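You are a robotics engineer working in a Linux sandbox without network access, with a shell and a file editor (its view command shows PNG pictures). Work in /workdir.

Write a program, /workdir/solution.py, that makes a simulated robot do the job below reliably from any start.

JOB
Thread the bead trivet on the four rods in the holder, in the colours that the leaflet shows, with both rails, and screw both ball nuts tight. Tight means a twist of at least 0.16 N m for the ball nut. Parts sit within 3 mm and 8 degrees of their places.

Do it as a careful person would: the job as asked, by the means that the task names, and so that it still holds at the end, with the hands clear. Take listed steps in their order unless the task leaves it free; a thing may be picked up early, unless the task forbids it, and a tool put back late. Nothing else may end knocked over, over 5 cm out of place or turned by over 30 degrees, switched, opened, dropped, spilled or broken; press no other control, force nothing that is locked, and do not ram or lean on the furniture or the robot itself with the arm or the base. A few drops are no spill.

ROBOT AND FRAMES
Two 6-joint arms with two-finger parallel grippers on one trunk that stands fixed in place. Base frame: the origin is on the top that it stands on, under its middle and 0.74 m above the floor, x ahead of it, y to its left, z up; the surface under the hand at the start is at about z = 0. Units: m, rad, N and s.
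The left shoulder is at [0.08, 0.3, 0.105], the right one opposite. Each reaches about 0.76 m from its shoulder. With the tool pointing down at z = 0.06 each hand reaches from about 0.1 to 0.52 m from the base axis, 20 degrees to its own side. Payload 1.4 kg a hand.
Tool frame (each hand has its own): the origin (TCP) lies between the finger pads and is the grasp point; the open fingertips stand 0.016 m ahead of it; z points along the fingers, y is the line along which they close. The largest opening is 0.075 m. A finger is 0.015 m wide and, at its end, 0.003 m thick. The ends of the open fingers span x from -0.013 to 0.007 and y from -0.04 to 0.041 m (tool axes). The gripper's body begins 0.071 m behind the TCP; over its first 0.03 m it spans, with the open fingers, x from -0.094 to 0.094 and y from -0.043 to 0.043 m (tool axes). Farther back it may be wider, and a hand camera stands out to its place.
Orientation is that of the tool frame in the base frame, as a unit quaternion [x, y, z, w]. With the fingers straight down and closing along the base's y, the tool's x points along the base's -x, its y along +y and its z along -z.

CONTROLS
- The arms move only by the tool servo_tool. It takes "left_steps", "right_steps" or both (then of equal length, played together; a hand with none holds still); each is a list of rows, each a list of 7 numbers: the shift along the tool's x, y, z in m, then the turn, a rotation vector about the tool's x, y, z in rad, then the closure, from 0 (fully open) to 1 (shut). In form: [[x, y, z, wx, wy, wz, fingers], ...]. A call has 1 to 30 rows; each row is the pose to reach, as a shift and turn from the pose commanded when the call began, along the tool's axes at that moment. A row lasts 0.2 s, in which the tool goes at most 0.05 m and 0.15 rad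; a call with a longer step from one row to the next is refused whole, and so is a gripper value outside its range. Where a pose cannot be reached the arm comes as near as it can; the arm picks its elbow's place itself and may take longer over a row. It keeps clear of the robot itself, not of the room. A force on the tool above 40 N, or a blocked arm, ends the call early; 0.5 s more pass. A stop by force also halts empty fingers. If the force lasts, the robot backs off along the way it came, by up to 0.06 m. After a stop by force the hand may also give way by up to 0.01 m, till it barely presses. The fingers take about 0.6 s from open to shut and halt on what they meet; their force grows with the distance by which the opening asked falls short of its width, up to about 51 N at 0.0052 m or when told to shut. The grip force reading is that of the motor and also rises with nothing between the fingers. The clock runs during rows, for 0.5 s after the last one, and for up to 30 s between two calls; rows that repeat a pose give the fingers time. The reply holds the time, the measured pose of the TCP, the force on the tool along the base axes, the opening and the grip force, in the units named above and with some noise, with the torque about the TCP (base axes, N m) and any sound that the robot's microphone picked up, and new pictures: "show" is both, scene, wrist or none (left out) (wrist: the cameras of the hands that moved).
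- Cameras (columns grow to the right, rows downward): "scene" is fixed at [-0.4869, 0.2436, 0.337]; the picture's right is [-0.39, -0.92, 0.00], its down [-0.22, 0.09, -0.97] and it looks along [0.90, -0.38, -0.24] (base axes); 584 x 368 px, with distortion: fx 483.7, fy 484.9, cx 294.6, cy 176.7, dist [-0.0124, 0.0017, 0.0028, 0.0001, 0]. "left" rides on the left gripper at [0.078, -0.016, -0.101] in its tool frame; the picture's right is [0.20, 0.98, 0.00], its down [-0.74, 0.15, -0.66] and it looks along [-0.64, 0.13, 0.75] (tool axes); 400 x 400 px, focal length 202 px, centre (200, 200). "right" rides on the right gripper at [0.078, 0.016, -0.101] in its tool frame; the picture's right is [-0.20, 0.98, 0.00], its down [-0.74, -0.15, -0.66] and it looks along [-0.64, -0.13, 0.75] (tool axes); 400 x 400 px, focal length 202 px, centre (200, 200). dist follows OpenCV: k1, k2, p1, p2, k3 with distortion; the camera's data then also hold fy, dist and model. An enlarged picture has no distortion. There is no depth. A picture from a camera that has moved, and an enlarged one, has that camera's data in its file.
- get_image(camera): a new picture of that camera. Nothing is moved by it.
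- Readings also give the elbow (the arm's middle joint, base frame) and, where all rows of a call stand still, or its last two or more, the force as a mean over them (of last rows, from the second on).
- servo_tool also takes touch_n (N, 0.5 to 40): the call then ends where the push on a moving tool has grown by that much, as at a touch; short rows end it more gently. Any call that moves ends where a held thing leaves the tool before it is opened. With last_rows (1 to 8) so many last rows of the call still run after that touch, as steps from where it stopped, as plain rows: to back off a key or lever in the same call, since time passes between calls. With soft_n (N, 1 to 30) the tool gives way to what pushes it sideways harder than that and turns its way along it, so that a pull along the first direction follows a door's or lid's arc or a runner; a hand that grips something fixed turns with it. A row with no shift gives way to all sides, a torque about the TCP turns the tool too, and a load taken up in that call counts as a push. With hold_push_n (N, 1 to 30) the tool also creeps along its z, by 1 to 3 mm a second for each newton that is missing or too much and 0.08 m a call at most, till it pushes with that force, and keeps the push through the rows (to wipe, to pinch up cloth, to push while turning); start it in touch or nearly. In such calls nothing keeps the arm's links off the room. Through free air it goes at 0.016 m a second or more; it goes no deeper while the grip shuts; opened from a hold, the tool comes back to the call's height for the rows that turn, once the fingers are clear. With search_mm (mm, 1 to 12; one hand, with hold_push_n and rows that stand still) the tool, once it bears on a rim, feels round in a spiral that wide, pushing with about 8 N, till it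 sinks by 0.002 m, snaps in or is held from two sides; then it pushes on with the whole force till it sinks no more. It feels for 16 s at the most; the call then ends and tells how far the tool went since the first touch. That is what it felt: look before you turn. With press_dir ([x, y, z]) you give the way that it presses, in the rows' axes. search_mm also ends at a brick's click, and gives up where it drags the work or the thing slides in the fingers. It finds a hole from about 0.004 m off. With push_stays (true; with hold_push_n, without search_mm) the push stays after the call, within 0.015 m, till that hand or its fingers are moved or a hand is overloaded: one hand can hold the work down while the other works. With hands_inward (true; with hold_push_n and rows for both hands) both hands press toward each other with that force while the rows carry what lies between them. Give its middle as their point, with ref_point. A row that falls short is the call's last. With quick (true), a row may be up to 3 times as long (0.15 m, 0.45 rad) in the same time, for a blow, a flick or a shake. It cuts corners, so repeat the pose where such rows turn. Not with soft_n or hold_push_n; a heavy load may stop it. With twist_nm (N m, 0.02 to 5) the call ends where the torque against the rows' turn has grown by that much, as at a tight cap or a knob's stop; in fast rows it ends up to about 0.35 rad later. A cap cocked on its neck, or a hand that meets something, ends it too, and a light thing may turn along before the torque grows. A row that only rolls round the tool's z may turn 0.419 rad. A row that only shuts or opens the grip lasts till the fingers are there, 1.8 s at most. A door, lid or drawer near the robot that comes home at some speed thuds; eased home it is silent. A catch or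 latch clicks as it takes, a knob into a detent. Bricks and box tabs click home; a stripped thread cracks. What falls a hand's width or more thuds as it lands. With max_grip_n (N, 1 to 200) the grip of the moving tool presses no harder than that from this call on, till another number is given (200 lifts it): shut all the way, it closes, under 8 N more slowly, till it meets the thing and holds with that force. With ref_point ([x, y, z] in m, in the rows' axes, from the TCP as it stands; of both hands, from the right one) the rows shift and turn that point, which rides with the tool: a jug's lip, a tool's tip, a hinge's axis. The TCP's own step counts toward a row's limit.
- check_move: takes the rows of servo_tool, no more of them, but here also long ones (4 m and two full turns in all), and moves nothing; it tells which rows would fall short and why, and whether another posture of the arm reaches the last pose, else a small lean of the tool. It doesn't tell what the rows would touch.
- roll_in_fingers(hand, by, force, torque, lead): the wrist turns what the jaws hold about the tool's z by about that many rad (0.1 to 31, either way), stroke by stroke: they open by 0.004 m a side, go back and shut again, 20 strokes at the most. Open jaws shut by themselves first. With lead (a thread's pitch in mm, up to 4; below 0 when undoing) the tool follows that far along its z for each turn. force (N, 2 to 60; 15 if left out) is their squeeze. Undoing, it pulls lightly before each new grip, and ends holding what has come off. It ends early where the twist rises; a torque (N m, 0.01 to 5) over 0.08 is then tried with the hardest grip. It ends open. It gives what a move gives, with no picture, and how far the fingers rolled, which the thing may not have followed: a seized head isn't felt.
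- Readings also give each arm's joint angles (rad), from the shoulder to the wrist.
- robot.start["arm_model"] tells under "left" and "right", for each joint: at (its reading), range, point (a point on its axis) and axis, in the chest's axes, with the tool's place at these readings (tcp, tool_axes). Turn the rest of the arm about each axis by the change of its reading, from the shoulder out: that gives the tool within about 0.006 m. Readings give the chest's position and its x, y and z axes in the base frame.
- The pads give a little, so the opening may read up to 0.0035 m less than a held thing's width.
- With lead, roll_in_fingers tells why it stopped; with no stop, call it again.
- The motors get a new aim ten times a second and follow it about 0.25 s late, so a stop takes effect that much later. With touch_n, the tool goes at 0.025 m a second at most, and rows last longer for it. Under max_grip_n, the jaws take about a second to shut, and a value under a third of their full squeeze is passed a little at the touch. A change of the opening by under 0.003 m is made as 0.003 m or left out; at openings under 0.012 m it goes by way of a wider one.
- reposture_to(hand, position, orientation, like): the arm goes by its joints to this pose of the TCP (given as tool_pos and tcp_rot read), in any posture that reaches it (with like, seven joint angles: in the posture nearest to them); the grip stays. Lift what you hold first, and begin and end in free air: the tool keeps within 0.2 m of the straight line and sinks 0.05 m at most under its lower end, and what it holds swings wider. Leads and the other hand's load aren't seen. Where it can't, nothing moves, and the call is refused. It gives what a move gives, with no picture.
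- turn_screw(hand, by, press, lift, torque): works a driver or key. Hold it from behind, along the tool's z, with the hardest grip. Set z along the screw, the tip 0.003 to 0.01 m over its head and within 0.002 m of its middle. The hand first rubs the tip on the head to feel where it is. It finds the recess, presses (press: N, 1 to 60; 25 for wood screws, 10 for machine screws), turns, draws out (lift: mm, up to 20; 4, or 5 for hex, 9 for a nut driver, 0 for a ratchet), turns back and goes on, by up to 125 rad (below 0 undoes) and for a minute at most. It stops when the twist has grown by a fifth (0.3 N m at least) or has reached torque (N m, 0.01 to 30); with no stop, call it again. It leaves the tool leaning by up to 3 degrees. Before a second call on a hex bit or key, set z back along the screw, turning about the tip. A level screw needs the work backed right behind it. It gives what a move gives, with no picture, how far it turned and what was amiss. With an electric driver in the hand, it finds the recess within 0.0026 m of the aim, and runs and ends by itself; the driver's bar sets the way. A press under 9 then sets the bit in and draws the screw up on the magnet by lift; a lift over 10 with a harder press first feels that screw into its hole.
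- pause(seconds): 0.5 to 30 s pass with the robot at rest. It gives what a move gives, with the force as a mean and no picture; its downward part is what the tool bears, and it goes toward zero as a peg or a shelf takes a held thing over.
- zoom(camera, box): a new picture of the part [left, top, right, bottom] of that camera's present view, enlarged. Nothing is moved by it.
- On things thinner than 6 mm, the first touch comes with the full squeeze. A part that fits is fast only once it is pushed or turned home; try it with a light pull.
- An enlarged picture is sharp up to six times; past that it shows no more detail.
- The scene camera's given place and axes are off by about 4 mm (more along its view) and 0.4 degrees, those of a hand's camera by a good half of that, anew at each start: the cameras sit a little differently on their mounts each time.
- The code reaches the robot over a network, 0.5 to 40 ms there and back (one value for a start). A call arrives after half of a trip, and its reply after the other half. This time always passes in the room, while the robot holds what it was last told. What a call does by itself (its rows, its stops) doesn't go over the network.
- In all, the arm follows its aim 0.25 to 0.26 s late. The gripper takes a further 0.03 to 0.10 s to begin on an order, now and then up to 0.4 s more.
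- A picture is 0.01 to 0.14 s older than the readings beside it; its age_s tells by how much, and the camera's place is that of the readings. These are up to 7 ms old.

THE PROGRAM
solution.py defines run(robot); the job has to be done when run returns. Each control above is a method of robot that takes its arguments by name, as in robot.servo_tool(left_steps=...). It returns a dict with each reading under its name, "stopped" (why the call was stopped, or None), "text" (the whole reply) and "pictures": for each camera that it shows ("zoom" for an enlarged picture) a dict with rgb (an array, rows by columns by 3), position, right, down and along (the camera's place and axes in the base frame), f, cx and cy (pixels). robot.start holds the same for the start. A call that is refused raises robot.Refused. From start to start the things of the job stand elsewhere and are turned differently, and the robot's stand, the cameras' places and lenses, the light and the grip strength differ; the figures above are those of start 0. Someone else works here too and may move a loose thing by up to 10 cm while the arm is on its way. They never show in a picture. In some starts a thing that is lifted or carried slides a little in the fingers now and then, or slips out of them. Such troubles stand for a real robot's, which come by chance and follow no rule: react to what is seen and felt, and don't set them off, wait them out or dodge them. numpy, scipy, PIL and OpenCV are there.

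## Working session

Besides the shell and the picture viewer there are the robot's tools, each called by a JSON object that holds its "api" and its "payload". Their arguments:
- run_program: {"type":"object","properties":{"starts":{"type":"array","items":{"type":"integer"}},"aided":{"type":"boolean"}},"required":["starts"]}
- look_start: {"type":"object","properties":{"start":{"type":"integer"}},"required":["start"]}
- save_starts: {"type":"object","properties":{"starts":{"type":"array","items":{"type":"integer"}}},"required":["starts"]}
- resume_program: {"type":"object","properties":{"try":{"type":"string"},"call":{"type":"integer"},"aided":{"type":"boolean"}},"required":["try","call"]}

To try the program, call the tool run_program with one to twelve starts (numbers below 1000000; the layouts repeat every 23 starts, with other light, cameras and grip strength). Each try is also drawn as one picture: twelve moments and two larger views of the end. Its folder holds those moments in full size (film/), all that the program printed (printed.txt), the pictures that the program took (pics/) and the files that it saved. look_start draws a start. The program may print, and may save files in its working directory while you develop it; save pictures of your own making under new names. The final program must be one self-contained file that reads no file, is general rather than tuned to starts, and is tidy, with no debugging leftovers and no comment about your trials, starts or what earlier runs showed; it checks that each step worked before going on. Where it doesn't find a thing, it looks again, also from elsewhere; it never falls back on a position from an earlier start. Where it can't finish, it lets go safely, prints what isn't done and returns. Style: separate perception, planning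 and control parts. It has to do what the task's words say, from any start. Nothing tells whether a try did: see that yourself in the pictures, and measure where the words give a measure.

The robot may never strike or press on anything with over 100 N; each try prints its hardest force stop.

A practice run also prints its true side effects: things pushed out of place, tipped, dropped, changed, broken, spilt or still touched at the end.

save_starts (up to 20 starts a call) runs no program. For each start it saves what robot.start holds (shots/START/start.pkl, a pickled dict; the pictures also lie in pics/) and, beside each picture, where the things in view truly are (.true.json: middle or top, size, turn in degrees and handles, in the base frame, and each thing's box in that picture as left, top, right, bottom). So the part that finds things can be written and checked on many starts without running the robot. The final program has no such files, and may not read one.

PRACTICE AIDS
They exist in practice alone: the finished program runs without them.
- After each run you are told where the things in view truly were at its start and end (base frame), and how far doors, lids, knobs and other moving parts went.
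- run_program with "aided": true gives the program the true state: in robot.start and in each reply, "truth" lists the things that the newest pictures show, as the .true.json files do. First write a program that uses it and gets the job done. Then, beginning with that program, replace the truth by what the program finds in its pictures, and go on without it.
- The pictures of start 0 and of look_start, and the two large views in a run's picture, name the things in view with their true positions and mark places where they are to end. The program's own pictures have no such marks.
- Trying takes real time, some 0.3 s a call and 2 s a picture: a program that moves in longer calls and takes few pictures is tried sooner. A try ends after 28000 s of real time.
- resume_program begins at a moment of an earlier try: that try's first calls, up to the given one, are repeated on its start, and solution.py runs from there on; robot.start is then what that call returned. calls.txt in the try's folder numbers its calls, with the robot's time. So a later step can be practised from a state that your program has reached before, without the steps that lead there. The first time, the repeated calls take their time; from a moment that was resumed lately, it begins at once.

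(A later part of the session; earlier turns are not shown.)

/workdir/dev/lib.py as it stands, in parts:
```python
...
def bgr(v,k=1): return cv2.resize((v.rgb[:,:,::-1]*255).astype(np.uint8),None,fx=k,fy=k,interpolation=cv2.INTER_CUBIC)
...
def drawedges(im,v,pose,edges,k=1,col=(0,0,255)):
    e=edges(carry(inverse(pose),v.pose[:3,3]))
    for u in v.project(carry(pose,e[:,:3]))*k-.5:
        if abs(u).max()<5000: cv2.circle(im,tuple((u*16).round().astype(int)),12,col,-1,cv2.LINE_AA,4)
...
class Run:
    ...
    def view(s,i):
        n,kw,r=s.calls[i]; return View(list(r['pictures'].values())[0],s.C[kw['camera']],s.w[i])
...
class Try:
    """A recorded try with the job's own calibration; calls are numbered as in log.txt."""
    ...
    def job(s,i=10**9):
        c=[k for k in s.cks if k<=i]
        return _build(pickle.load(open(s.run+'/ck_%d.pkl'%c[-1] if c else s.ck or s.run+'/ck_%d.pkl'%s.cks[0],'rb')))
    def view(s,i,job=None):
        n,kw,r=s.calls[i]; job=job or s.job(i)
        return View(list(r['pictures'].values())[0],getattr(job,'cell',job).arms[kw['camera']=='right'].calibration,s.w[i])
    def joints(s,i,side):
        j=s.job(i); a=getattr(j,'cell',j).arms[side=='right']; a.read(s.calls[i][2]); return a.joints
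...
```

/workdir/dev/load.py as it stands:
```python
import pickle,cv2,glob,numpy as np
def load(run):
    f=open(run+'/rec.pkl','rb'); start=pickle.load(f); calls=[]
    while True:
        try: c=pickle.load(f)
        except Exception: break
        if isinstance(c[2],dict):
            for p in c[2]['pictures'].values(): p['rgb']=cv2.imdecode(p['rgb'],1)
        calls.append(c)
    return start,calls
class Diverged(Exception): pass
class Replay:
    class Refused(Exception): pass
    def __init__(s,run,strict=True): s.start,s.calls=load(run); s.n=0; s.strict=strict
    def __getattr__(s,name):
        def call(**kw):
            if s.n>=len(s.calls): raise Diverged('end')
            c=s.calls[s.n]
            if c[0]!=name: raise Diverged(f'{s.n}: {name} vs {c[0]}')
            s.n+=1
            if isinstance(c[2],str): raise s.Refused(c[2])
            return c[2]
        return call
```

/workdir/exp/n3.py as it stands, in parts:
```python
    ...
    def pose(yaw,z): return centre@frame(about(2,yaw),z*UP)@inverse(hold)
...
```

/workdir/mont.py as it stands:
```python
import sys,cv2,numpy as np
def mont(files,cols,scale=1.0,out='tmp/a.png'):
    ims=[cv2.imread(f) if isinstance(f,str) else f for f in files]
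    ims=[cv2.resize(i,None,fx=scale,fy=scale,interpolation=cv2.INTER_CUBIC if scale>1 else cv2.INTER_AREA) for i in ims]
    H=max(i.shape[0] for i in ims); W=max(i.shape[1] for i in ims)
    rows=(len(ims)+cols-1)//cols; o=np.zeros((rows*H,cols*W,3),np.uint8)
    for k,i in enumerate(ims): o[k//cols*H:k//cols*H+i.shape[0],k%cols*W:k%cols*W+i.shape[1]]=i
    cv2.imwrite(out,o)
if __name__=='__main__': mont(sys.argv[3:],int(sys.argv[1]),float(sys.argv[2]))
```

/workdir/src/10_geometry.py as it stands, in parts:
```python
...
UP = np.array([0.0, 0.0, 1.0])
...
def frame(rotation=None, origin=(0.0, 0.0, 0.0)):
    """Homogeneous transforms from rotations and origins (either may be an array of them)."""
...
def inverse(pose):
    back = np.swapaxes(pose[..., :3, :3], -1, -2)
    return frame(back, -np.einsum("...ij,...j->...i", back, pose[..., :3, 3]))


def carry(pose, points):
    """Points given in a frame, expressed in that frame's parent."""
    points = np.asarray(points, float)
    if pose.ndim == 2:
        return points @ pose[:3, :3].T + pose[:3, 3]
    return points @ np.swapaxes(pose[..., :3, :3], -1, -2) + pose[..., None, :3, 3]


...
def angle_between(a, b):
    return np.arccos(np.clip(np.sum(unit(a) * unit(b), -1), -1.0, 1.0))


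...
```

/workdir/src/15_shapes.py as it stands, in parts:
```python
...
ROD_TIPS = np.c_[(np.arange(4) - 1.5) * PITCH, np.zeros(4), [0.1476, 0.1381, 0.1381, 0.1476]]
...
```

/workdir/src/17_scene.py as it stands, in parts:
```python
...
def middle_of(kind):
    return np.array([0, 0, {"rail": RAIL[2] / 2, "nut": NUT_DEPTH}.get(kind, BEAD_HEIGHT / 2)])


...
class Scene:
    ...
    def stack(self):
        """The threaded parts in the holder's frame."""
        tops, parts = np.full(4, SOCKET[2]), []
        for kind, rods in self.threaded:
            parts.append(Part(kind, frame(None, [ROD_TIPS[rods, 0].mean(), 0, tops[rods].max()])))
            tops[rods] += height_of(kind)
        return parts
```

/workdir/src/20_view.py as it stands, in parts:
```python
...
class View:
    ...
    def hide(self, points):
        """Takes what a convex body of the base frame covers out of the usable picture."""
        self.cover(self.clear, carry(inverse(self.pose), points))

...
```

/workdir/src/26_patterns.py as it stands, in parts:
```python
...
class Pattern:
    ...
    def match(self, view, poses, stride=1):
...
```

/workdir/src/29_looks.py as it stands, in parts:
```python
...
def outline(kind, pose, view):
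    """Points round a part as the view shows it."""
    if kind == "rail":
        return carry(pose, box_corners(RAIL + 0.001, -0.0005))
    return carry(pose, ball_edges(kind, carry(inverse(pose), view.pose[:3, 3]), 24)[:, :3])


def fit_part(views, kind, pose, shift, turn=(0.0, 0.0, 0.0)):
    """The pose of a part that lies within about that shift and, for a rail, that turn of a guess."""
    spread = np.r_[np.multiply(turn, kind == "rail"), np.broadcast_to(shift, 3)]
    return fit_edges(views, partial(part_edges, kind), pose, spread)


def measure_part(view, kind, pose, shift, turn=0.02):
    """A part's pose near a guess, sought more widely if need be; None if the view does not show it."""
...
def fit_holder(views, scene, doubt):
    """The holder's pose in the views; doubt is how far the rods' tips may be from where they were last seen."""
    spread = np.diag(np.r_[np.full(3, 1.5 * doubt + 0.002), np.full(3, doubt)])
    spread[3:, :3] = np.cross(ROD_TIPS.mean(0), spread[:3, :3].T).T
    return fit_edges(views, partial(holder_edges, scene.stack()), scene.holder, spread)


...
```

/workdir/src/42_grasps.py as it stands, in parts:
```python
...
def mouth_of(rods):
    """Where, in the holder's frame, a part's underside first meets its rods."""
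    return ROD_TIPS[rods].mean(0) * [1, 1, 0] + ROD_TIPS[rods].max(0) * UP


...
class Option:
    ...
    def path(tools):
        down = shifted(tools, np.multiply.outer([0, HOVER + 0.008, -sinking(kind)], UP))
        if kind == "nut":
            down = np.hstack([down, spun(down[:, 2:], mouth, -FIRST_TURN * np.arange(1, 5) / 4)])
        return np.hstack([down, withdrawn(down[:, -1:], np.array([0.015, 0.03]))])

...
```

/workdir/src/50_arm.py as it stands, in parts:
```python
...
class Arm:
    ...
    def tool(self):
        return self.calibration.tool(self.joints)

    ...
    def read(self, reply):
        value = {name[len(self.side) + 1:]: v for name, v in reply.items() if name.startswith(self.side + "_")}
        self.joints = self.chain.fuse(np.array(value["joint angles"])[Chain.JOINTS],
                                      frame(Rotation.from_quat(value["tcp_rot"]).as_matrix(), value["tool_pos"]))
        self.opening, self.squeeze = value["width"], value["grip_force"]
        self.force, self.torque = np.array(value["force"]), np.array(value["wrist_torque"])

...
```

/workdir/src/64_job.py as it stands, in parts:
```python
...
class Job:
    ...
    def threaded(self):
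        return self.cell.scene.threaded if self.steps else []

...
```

View /workdir/tmp/a.png

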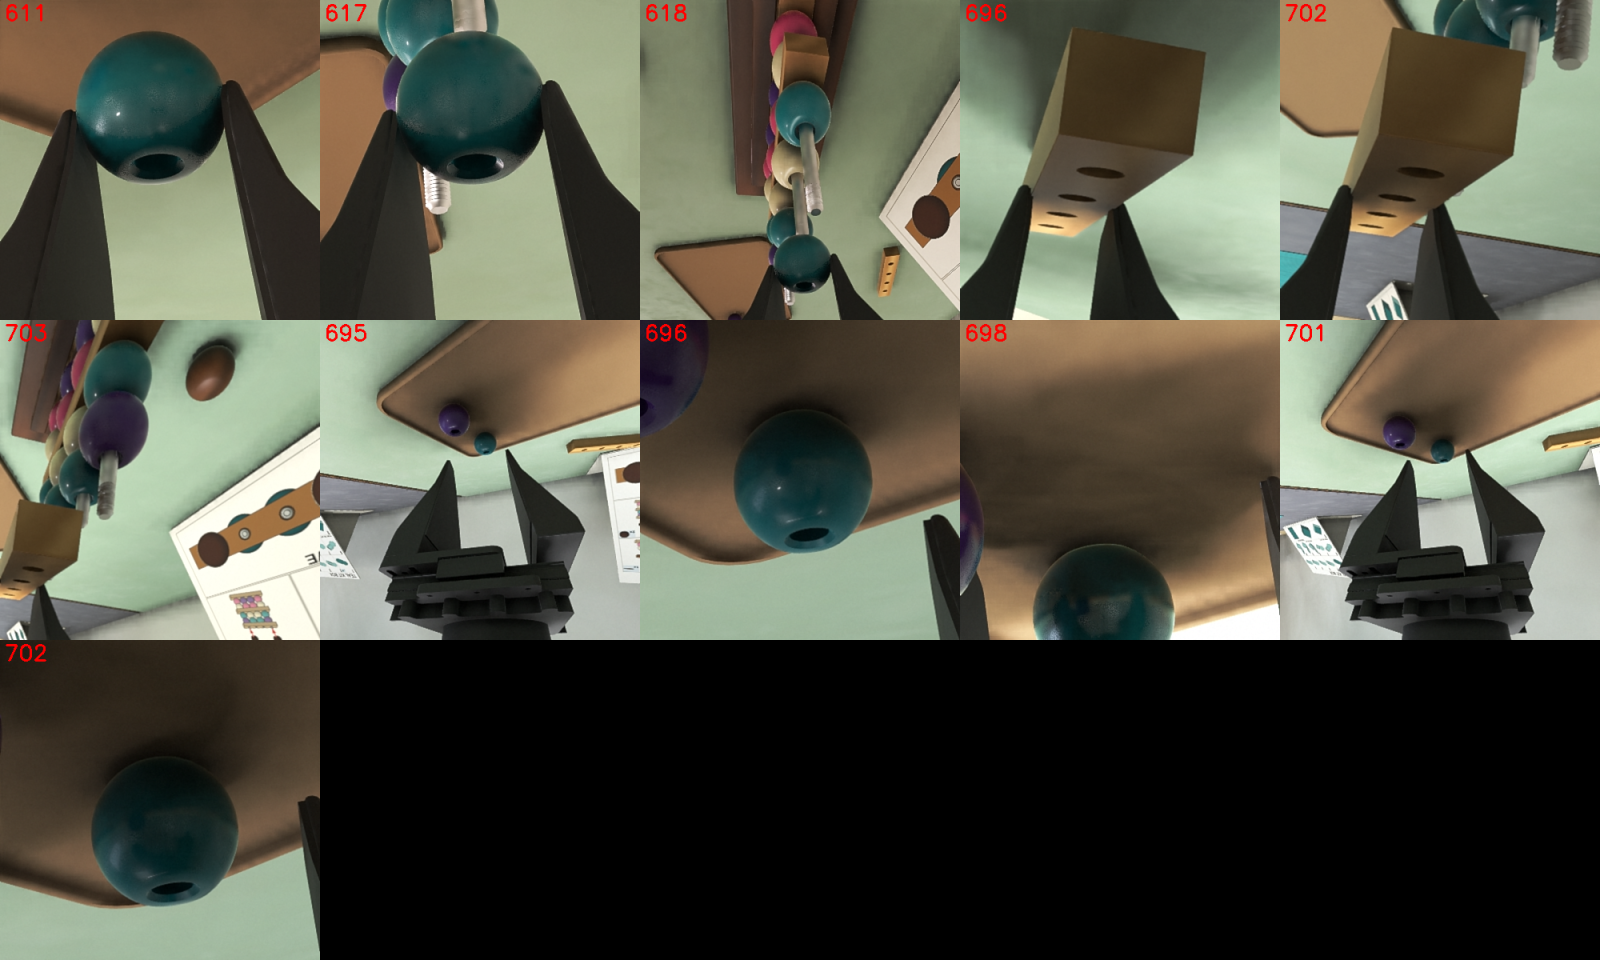

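```bash
cd /workdir && cat > tmp/d9.py <<'E'
import sys,re; sys.path.insert(0,'/workdir/dev')
from lib import *
np.set_printoptions(precision=2,suppress=True)
rows=[]
for run in sorted(glob.glob('runs/02[34]_*')):
    T=Try(run); L=open(run+'/log.txt').read().split('\n'); job=T.job()
    for k,l in enumerate(L):
        if re.match(r'\d+ == (pink|purple|teal|cream|nut|rail)',l):
            ms=[]
            for m in L[k+1:k+12]:
                if ' at [' in m or '==' in m: break
                g=re.match(r'(\d+)\s+part sup (\S+) n \d+ moved \[(.*)\]',m)
                if g: ms.append((int(g[1]),float(g[2]),np.array(g[3].split(),float)[:3]))
            ms=list({m[0]:m for m in ms}.values())
            if len(ms)==2:
                q=[T.view(m[0],job).joints[2] for m in ms]
                rows.append((q[1],q[0],run[9:],ms[1][0],l.split()[2],ms[0][2],ms[1][2],ms[1][1]))
for r in sorted(rows,key=lambda r:r[0])[:50]: print('%.2f %.2f'%r[:2],*r[2:])
E
python3 tmp/d9.py
```

```text
0.31 0.78 start16 789 rail [ 0.3 -0.2 -0.7] [ 0.1 -0.  -0.8] 0.0
0.38 0.62 start15 721 rail [-0.3  0.4  0.1] [-0.6 -3.5  0.3] 0.93
0.42 0.59 start5 797 rail [-0.3  0.7  0.3] [-0.5  0.3 -0.5] 0.2
0.45 0.62 start5 698 teal [-4.5 -2.2  2.3] [-1.8  1.3 -3.4] 0.04
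0.48 0.53 start4 601 teal [ 2.8  0.7 -2.8] [-0.2  1.6  0.4] 0.89
0.48 0.60 start5 842 rail [-0.3  0.7  0.5] [ 4.8 -0.5  3.9] 0.99
0.49 0.72 start16 835 rail [ 0.8  0.5 -0.6] [ 2.  -4.5  0.6] 0.07
0.51 0.81 start3 720 rail [-0.5  0.2  0.4] [-0.2  0.4  0.2] 0.96
0.55 0.54 start19 493 purple [ -4.8 -10.    6. ] [-1.3  0.4  0.2] 0.92
0.60 0.78 start4 676 rail [-0.3  0.2  0.1] [-0.8  1.3 -0.3] 0.93
0.61 0.65 start13 308 cream [ 0.7  0.1 -0.9] [ 0.9 -2.8  0.4] 1.0
0.64 0.61 start4 214 pink [ 0.6  0.6 -1.3] [0.7 3.1 0.2] 1.0
0.64 0.59 start6 86 purple [-0.1 -0.4 -0.2] [ 1.1 -1.   0.4] 0.99
0.67 0.60 start13 161 pink [ 0.5 -0.3 -1.1] [ 0.9 -2.9  0.1] 0.99
0.67 0.72 start13 773 rail [-0.2 -0.2 -0.1] [-0.2 -3.3  0.2] 0.89
0.67 0.69 start5 847 rail [-0.9 -1.2  0.8] [-0.4  2.8 -0.2] 1.0
0.74 0.93 start16 841 rail [-0.7 -0.3 -0.9] [ 0.3  3.6 -0.1] 0.94
0.74 0.81 start5 704 teal [-7.3 -1.6  4.6] [-0.3 -0.  -1.9] 0.82
0.76 0.77 start15 206 pink [ 1.2  2.5 -3.2] [ 0.2 -0.9  0.4] 1.0
0.85 0.80 start19 84 purple [-4.2 -5.2  5.4] [ 0.7 -1.  -0.1] 0.88
0.85 0.85 start4 262 pink [ 2.   1.8 -2.8] [-0.   2.9  0.3] 0.99
0.87 0.84 start6 643 nut [ 0.7  2.  -3.2] [0.  0.1 0.3] 0.92
0.91 0.93 start4 637 purple [ 2.  -0.6 -2.8] [ 0.1 -0.4 -0.1] 0.83
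0.91 0.91 start5 294 pink [-4.7  0.8  2.2] [ 0.1 -0.3  0.3] 1.0
0.93 0.93 start15 272 cream [ 1.8  0.6 -3.8] [ 0.5 -1.4  0.4] 1.0
0.93 0.92 start5 766 purple [-6.5  2.5  2.6] [-0.1 -1.3  0. ] 0.89
0.94 1.05 start16 686 teal [ 6.9 -1.8 -6.7] [0.6 2.4 0.6] 0.92
0.95 0.88 start3 614 teal [-2.   0.7  1.5] [ 0.4  2.6 -0.3] 0.92
1.00 0.99 start13 896 nut [ 0.9 -0.5 -1.7] [0.8 0.5 0.1] 0.78
1.04 1.02 start1 581 teal [ 2.5 -0.4 -2.6] [-0.2  2.7 -0.2] 0.94
1.05 1.02 start5 600 teal [-3.   1.3  2.5] [ 0.8  1.9 -0.5] 0.89
1.08 1.04 start5 668 teal [-2.6  0.2  2.4] [ 0.3 -0.4 -0.4] 0.9
1.10 1.05 start5 542 cream [-2.1  1.7  2.6] [ 0.5  2.1 -0.2] 1.0
1.10 1.04 start16 298 pink [ 1.3 -2.9 -5.5] [ 0.1  0.4 -0.1] 1.0
1.12 1.20 start16 904 nut [ 4.7  1.5 -4.5] [-0.   0.3  0. ] 0.93
1.12 1.16 start1 504 purple [ 2.6 -0.4 -3.3] [-0.2  2.9  1. ] 0.9
1.12 1.11 start15 836 nut [ 1.6 -1.3 -1.9] [1.4 1.3 0.2] 0.79
1.14 1.09 start15 1004 nut [ 1.4  1.3 -2.7] [ 0.3 -0.1  0.1] 0.83
1.14 1.16 start4 571 teal [ 2.1 -0.7 -2.3] [-0.3  1.3  0.2] 0.89
1.15 1.12 start3 248 pink [-2.2  0.1  1.4] [-0.2  2.9  0.1] 1.0
1.16 1.11 start19 47 pink [-5.1 -4.1  5.6] [ 2.6 -1.6 -0.1] 1.0
1.17 1.14 start13 535 cream [ 0.8 -0.2 -0.9] [ 0.7 -2.5 -0.3] 1.0
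1.17 1.09 start1 805 nut [-0.7  1.   0.6] [ 0.9 -0.2  0.2] 0.89
1.20 1.17 start1 256 pink [ 0.5 -1.1 -2.3] [-0.3  0.5  0.1] 0.96
1.21 1.18 start10 659 teal [ 0.5  0.2 -0.8] [ 0.1  3.  -0.4] 0.99
1.21 1.14 start1 868 nut [-2.3  2.6  2.5] [ 1.7 -0.5  0.1] 0.85
1.23 1.37 start6 298 rail [-0.9  0.9  0.7] [ 0.9 -0.9 -0.2] 0.94
1.25 1.22 start3 880 nut [-0.9 -0.6  0.6] [-1.2 -0.1  0.9] 0.67
1.26 1.23 start15 454 cream [ 3.4 -1.3 -3.6] [ 0.2 -3.  -0.3] 1.0
1.28 1.39 start16 86 purple [ 6.5 -4.2 -6.5] [0.  1.4 0.7] 0.93
```

```bash
cd /workdir && cat > tmp/d10.py <<'E'
import sys,re; sys.path.insert(0,'/workdir/dev')
from lib import *
np.set_printoptions(precision=1,suppress=True)
ims=[]
for run in sorted(glob.glob('runs/02[34]_*')):
    T=Try(run); L=open(run+'/log.txt').read().split('\n'); kind=None
    for k,l in enumerate(L):
        g=re.match(r'\d+ == (pink|purple|teal|cream|nut|rail) \[(\d)',l)
        if g: kind,rod=g[1],int(g[2])
        if kind=='nut' and 'sunk' in l:
            i=int(l.split()[0]); job=T.job(i+6); sc=job.cell.scene
            side=T.calls[i][1]['camera']; sc.holder=job.cell.sighted.get(side,sc.holder)
            sc.threaded=sc.threaded[:18 if rod==0 else 19]
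            a,b=T.view(i-1,job),T.view(i,job); tool=a.pose@inverse(a.calibration.mount)
            tilt=np.degrees(angle_between(tool[:3,2],-UP))
            nut=frame(None,carry(tool,[-.002,0,.009])-middle_of('nut'))
            nut=measure_part(a,'nut',nut,.003)
            for v in (a,b): v.hide(outline('nut',nut,v))
            f=fit_holder([a,b],sc,.004); sc.holder=f.pose
            off=carry(inverse(f.pose),nut[:3,3])-mouth_of([rod])
            top=sc.stack()[17].pose
            r=fit_part([a,b],'rail',f.pose@top,.002,(.01,.01,.01))
            off2=carry(inverse(r.pose@inverse(top)),nut[:3,3])-mouth_of([rod])
            print(run[5:],i,side,'tilt %.0f'%tilt,l.split('sunk')[1],'holder',off*1e3,'rail',off2*1e3,'%.2f %d'%(r.support,r.count),'hole',(carry(inverse(f.pose)@r.pose,[ROD_TIPS[rod,0],0,0])-[ROD_TIPS[rod,0],0,top[2,3]])*1e3)
            im=bgr(a); drawedges(im,a,r.pose,rail_edges); drawedges(im,a,nut,partial(part_edges,'nut'),col=(0,255,0)); cv2.putText(im,run[9:]+' %d'%i,(5,20),0,.6,(0,0,255),2); ims.append(im)
mont(ims,5,.8)
E
python3 tmp/d10.py
```

```text
023_start15 899 left tilt 15  [ 0.8 -0.8 -1.7] [-1.7  1.3  3.7] holder [ 0.6 -0.7 -1.8] rail [-0.   0.2 -0.1] 0.89 105 hole [ 0.6 -0.8 -1.7]
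023_start15 1026 left tilt 19  [ 0.5 -0.5 -2.1] [-2.5  0.4  4.6] holder [ 0.3  0.7 -1.3] rail [-0.4  0.6 -1.4] 0.79 135 hole [0.6 0.1 0.2]
023_start19 727 right tilt 15  [ 1.  -1.5 -1.9] [-2.6 -1.7  5.9] holder [ 0.9 -1.  -1.7] rail [ 0.4 -0.1 -0.7] 0.83 122 hole [ 0.4 -0.9 -1. ]
023_start19 899 right tilt 21  [ 1.  -1.2 -2.3] [-1.9 -1.3  3.6] holder [ 0.4 -0.4 -2.1] rail [ 0.4  0.4 -1.5] 0.70 139 hole [-0.1 -0.6 -0.7]
024_start1 857 right tilt 14  [-0.5 -0.1 -3.6] [-1.8 -1.2  2.4] holder [-0.1 -0.5 -3. ] rail [ 0.3 -0.1 -0.8] 0.84 149 hole [-0.3 -0.4 -2.3]
024_start13 934 left tilt 20  [ 0.6 -1.2 -2.7] [-2.5  1.1  5.2] holder [ 0.6 -0.7 -2.7] rail [ 0.2  0.4 -0.5] 0.84 137 hole [ 0.4 -1.1 -2.2]
024_start13 975 left tilt 20  [ 1.1 -0.9 -2.3] [-2.5  0.9  3.5] holder [ 0.9 -0.6 -2.3] rail [ 0.8 -0.  -1.1] 0.78 134 hole [-0.1 -0.5 -1.2]
024_start16 932 right tilt 25  [ 0.5 -1.  -3.3] [-1.7 -0.2  4.3] holder [ 0.3 -2.  -3.1] rail [ 0.5 -1.1 -1.6] 0.81 169 hole [-0.2 -0.5 -1.5]
024_start16 976 right tilt 20  [ 0.6 -0.4 -3.6] [-1.9 -0.7  4.7] holder [ 0.5 -1.5 -3.2] rail [ 0.4 -0.8 -1.3] 0.78 147 hole [ 0.  -0.4 -1.9]
024_start3 871 right tilt 21  [-0.1 -0.9 -3.8] [-2.3 -1.5  2.7] holder [ 0.5 -1.4 -3.3] rail [ 0.6 -0.7 -1.5] 0.81 153 hole [-0.  -0.5 -1.8]
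024_start3 925 right tilt 14  [-0.7 -0.7 -2.8] [-1.8 -1.9  3.4] holder [-0.3 -1.7 -2.8] rail [-0.3 -0.5 -1.2] 0.77 142 hole [ 0.1 -1.  -1.6]
024_start4 789 right tilt 19  [ 0.8 -0.  -3.4] [-1.4  0.8  2.4] holder [ 0.  -0.7 -3. ] rail [-0.5 -0.3 -1.3] 0.84 159 hole [ 0.6 -0.4 -1.7]
024_start4 848 right tilt 14  [ 1.4 -1.3 -4. ] [-2.7 -1.3  3.2] holder [ 0.5 -2.1 -3.6] rail [-0.4 -0.8 -1.4] 0.77 140 hole [ 0.8 -1.1 -2.2]
024_start5 1000 right tilt 20  [-0.2 -1.9 -2.3] [-1.7 -0.2  2.2] holder [-0.4 -2.2 -2.9] rail [-0.6 -0.2 -0.9] 0.77 151 hole [ 0.4 -1.8 -2. ]
024_start5 1078 right tilt 15  [-0.5 -0.1  0.1] [-2.1 -1.   4.6] holder [-0.7  0.9 -0.6] rail [-0.8  2.1  1.5] 0.81 150 hole [ 0.  -1.  -2.1]
024_start5 1107 right tilt 15  [-1.  -1.5  0.2] [-1.1 -1.3  4.3] holder [-1.1 -0.8 -0.4] rail [-0.9  1.7  1.3] 0.78 152 hole [-0.2 -2.  -1.7]
024_start6 671 right tilt 14  [ 0.9 -0.2 -2.4] [-2.4 -1.5  5.3] holder [ 0.2 -1.  -2.4] rail [ 0.   0.3 -0.5] 0.89 120 hole [ 0.3 -1.3 -1.9]
024_start6 717 left tilt 24  [-0.7 -2.  -2.9] [-2.3  2.6  2.7] holder [-0.8 -2.3 -3. ] rail [-0.1 -0.2 -1. ] 0.80 162 hole [-0.7 -1.7 -2. ]
```

View /workdir/tmp/a.png

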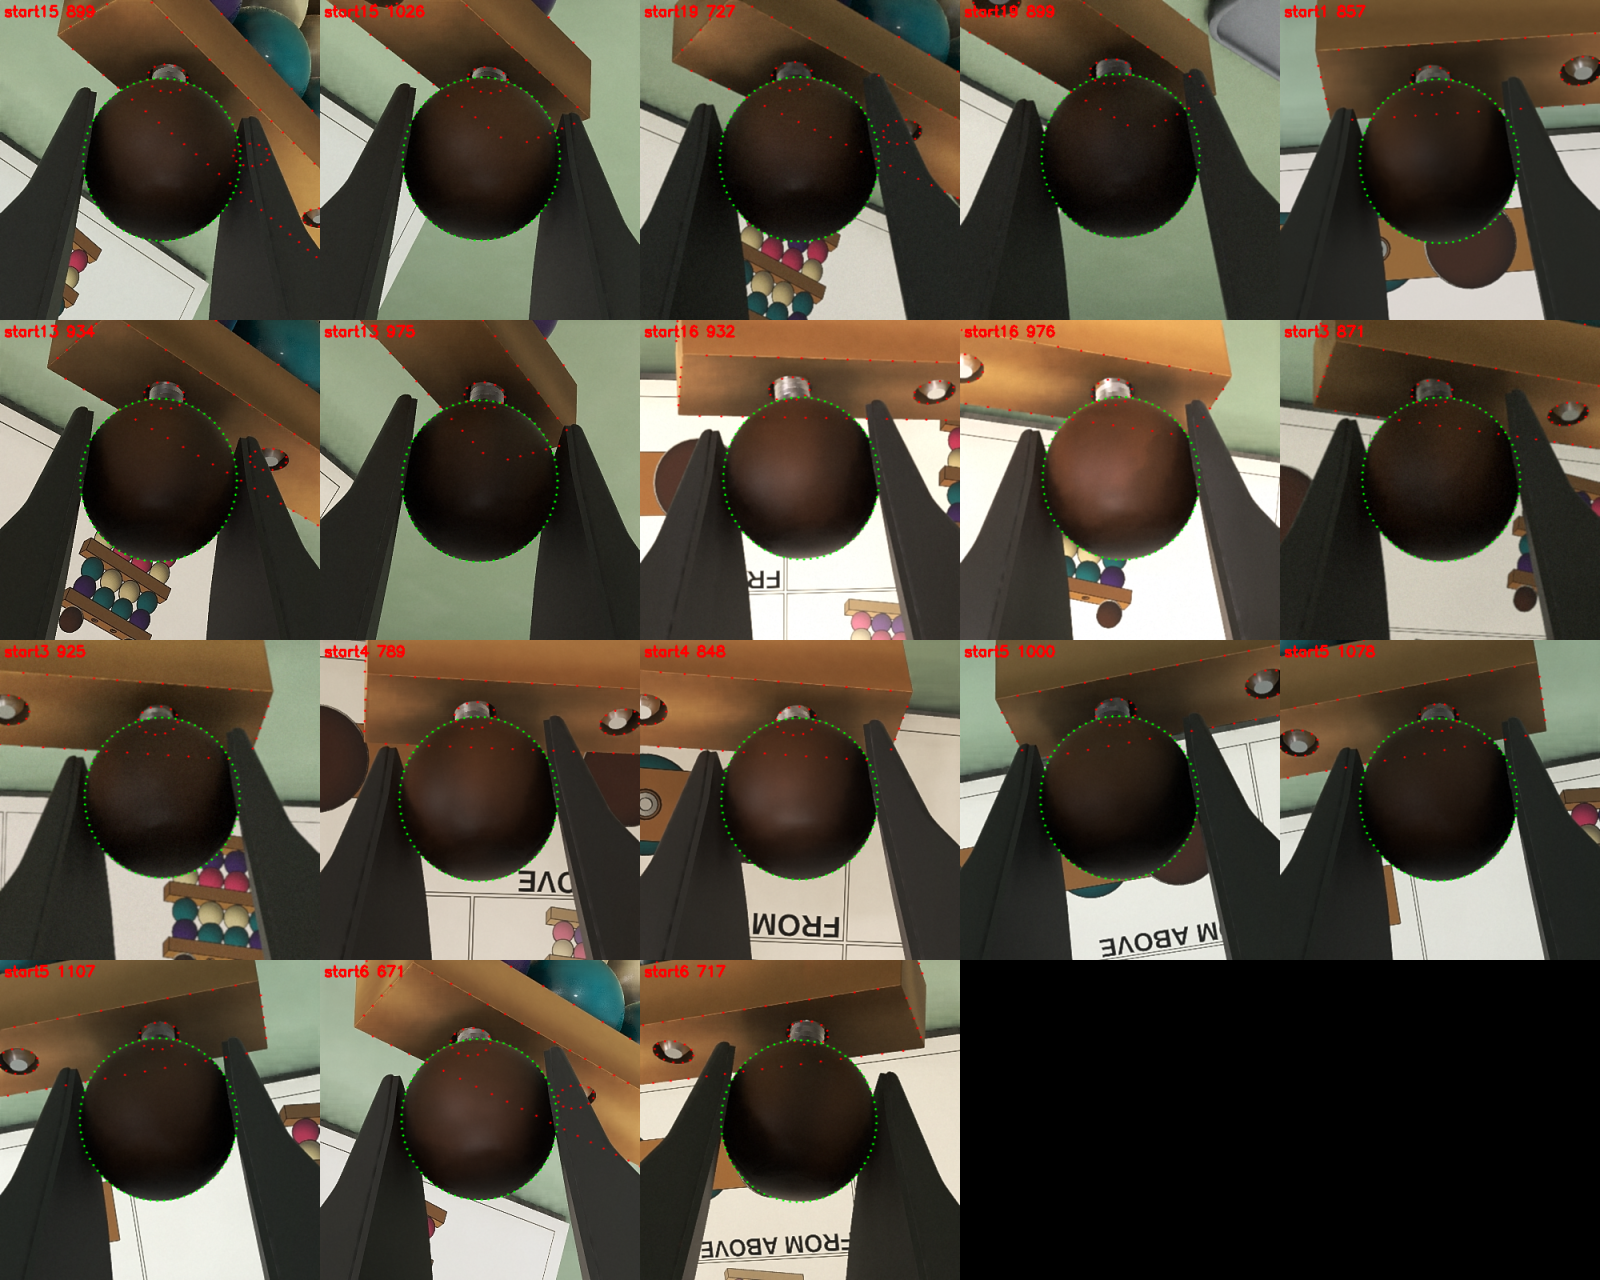

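```bash
cd /workdir && ls && wc -l src/* && cat build.sh && cat src/00_head* src/10_geometry*
```

```text
__pycache__
build.sh
dev
exp
kin.py
mont.py
pics
runs
shots
solution.py
src
start0
tmp
    15 src/00_head.py
   167 src/10_geometry.py
    57 src/15_shapes.py
    60 src/17_scene.py
   115 src/20_view.py
   138 src/22_balls.py
   120 src/24_calibrate.py
    95 src/26_patterns.py
    64 src/27_axes.py
    55 src/27_leaflet.py
   168 src/28_edges.py
    94 src/29_looks.py
   151 src/40_space.py
   153 src/42_grasps.py
   127 src/44_plans.py
   236 src/50_arm.py
   198 src/60_cell.py
   234 src/62_skills.py
   131 src/64_job.py
  2378 total
#!/bin/bash
# build.sh [experiment.py] : concatenates the sources into solution.py; without an experiment the dev hooks are stripped
cd /workdir
if [ -n "$1" ]; then cat src/*.py dev/rec.py "$@" > solution.py; else cat src/*.py | grep -vE '^\s*(note|checkpoint)\(' > solution.py; fi
python3 -m py_compile solution.py
"""Threads a bead trivet on the four rods of its holder and screws both ball nuts tight."""

import itertools
from contextlib import suppress
from dataclasses import dataclass, field
from functools import cached_property, lru_cache, partial

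import cv2
import numpy as np
from scipy import ndimage
from scipy.optimize import least_squares
from scipy.sparse.csgraph import dijkstra
from scipy.spatial import ConvexHull, cKDTree
from scipy.spatial.distance import cdist
from scipy.spatial.transform import Rotation


# ======================================================================================
# Geometry and kinematics
# ======================================================================================

UP = np.array([0.0, 0.0, 1.0])


def unit(v):
    v = np.asarray(v, float)
    return v / np.maximum(np.linalg.norm(v, axis=-1, keepdims=True), 1e-12)


def rot(vector):
    return Rotation.from_rotvec(vector).as_matrix()


def rotvec(matrix):
    return Rotation.from_matrix(matrix).as_rotvec()


def about(axis, angle):
    """Rotation matrices about base axis 0, 1 or 2, for one angle or an array of them."""
    angle = np.asarray(angle, float)
    out = np.zeros(angle.shape + (3, 3))
    i, j = (axis + 1) % 3, (axis + 2) % 3
    out[..., axis, axis] = 1.0
    out[..., i, i] = out[..., j, j] = np.cos(angle)
    out[..., j, i] = np.sin(angle)
    out[..., i, j] = -np.sin(angle)
    return out


def frame(rotation=None, origin=(0.0, 0.0, 0.0)):
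    """Homogeneous transforms from rotations and origins (either may be an array of them)."""
    rotation = np.eye(3) if rotation is None else np.asarray(rotation)
    origin = np.asarray(origin, float)
    out = np.zeros(np.broadcast_shapes(rotation.shape[:-2], origin.shape[:-1]) + (4, 4))
    out[..., :3, :3] = rotation
    out[..., :3, 3] = origin
    out[..., 3, 3] = 1.0
    return out


def level_frame(x, y, yaw, z=0.0):
    return frame(about(2, yaw), np.stack(np.broadcast_arrays(x, y, z), -1))


def inverse(pose):
    back = np.swapaxes(pose[..., :3, :3], -1, -2)
    return frame(back, -np.einsum("...ij,...j->...i", back, pose[..., :3, 3]))


def carry(pose, points):
    """Points given in a frame, expressed in that frame's parent."""
    points = np.asarray(points, float)
    if pose.ndim == 2:
        return points @ pose[:3, :3].T + pose[:3, 3]
    return points @ np.swapaxes(pose[..., :3, :3], -1, -2) + pose[..., None, :3, 3]


def shifted(pose, offset):
    return frame(pose[..., :3, :3], pose[..., :3, 3] + offset)


def nudged(pose, twist):
    """The pose turned and shifted a little along its own axes."""
    return pose @ frame(rot(twist[:3]), twist[3:])


def gap_between(pose, goal, point=(0.0, 0.0, 0.0)):
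    """The shift of a point and the turn, both in the parent's axes, that lead from a pose to a goal."""
    return np.r_[carry(goal, point) - carry(pose, point), rotvec(goal[:3, :3] @ pose[:3, :3].T)]


def heading(vector):
    return np.arctan2(vector[..., 1], vector[..., 0])


def wrap(angle, period=2 * np.pi):
    return (angle + period / 2) % period - period / 2


def angle_between(a, b):
    return np.arccos(np.clip(np.sum(unit(a) * unit(b), -1), -1.0, 1.0))


def hand_axes(yaw, tilt, lean=0.0):
    """Tool axes for fingers that point down, tilted toward the heading yaw and leaned sideways."""
    return about(2, yaw) @ about(1, -np.asarray(tilt)) @ about(0, lean) @ np.diag([-1.0, 1.0, -1.0])


class Chain:
    """Closed-form kinematics of one arm: a yaw joint, three pitch joints, a swing and a roll."""

    JOINTS = [0, 1, 3, 4, 5, 6]
    SQUARE = np.array([0.0, 0.0, np.pi / 2, np.pi / 2, np.pi / 2, 0.0])

    def __init__(self, model, chest):
        turns = self.SQUARE - np.array(model["at"])[self.JOINTS]
        moved, points, axes = np.eye(4), [], []
        for joint, turn in zip(self.JOINTS, turns):
            point, axis = np.array(model["point"][joint]) + chest, unit(model["axis"][joint])
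            points.append(carry(moved, point))
            axes.append(moved[:3, :3] @ axis)
            moved = moved @ frame(rot(axis * turn), point - rot(axis * turn) @ point)
        flat = np.array([1.0, 0.0, 1.0])
        wrist = np.array([points[5][0], points[0][1], points[4][2]])
        self.limits = np.array(model["range"])[self.JOINTS]
        self.signs = np.sign([axes[0][2], axes[1][1], axes[2][1], axes[3][1], axes[4][0], axes[5][2]])
        self.foot = points[0] * [1.0, 1.0, 0.0]
        self.links = [(b - a) * flat for a, b in zip([self.foot] + points[1:4], points[1:4] + [wrist])]
        self.tool = frame(hand_axes(0.0, 0.0), (carry(moved, np.array(model["tcp"]) + chest) - wrist) * flat)

    def skeleton(self, q):
        """Shoulder, elbow, forearm end and wrist, and the pose of the tool."""
        a = (np.asarray(q) - self.SQUARE) * self.signs
        axes = about(2, a[..., 0])
        points = [self.foot + axes @ self.links[0]]
        for k in (1, 2, 3):
            axes = axes @ about(1, a[..., k])
            points.append(points[-1] + axes @ self.links[k])
        axes = axes @ about(0, a[..., 4]) @ about(2, a[..., 5])
        return np.stack(points, -2), frame(axes, points[-1]) @ self.tool

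    def forward(self, q):
        return self.skeleton(q)[1]

    def solve(self, pose):
        """Joint angles for tool poses, elbow up; NaN where the arm is too short."""
        wrist = pose @ inverse(self.tool)
        reach = wrist[..., :3, 3] - self.foot
        yaw = heading(reach)
        axes = about(2, -yaw) @ wrist[..., :3, :3]
        pitch = np.arctan2(axes[..., 0, 2], axes[..., 2, 2])
        swing = -np.arcsin(np.clip(axes[..., 1, 2], -1.0, 1.0))
        roll = np.arctan2(axes[..., 1, 0], axes[..., 1, 1])
        shoulder, upper, fore, drop = (link[0] + 1j * link[2] for link in self.links)
        span = np.hypot(reach[..., 0], reach[..., 1]) + 1j * reach[..., 2]
        span = span - shoulder - drop * np.exp(-1j * pitch)
        cosine = (abs(span) ** 2 + abs(upper) ** 2 - abs(fore) ** 2) / (2 * abs(span) * abs(upper))
        spread = np.where(np.abs(cosine) < 1, np.arccos(np.clip(cosine, -1.0, 1.0)), np.nan)
        first = np.angle(upper) - np.angle(span) - spread
        with np.errstate(invalid="ignore"):
            second = wrap(np.angle(fore) - np.angle(span - upper * np.exp(-1j * first)) - first)
        a = np.stack([yaw, first, second, pitch - first - second, swing, roll], -1)
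        return self.SQUARE + a * self.signs

    def slack(self, q):
        """Distance of the tightest joint from its limit; negative where the pose is out of reach."""
        room = np.minimum(q - self.limits[:, 0], self.limits[:, 1] - q)
        return np.nan_to_num(room.min(-1), nan=-1.0)

    def jacobian(self, q, point=(0.0, 0.0, 0.0)):
        """Shift of a point of the tool (rows 0-2) and turn of the tool (rows 3-5) per joint."""
        step = 1e-5
        here, there = self.forward(q), self.forward(q + step * np.eye(6))
        shift = carry(there, [point])[:, 0] - carry(here, point)
        return np.hstack([shift, rotvec(there[:, :3, :3] @ here[:3, :3].T)]).T / step

    def fuse(self, q, pose):
        """The joint angles that agree best with both the joints' and the tool's readings."""
        error = gap_between(self.forward(q), pose)
        weights = np.repeat([8.0, 1.0], 3)
        design = np.vstack([self.jacobian(q) * weights[:, None], np.eye(6)])
        return q + np.linalg.lstsq(design, np.r_[error * weights, np.zeros(6)], rcond=None)[0]
```

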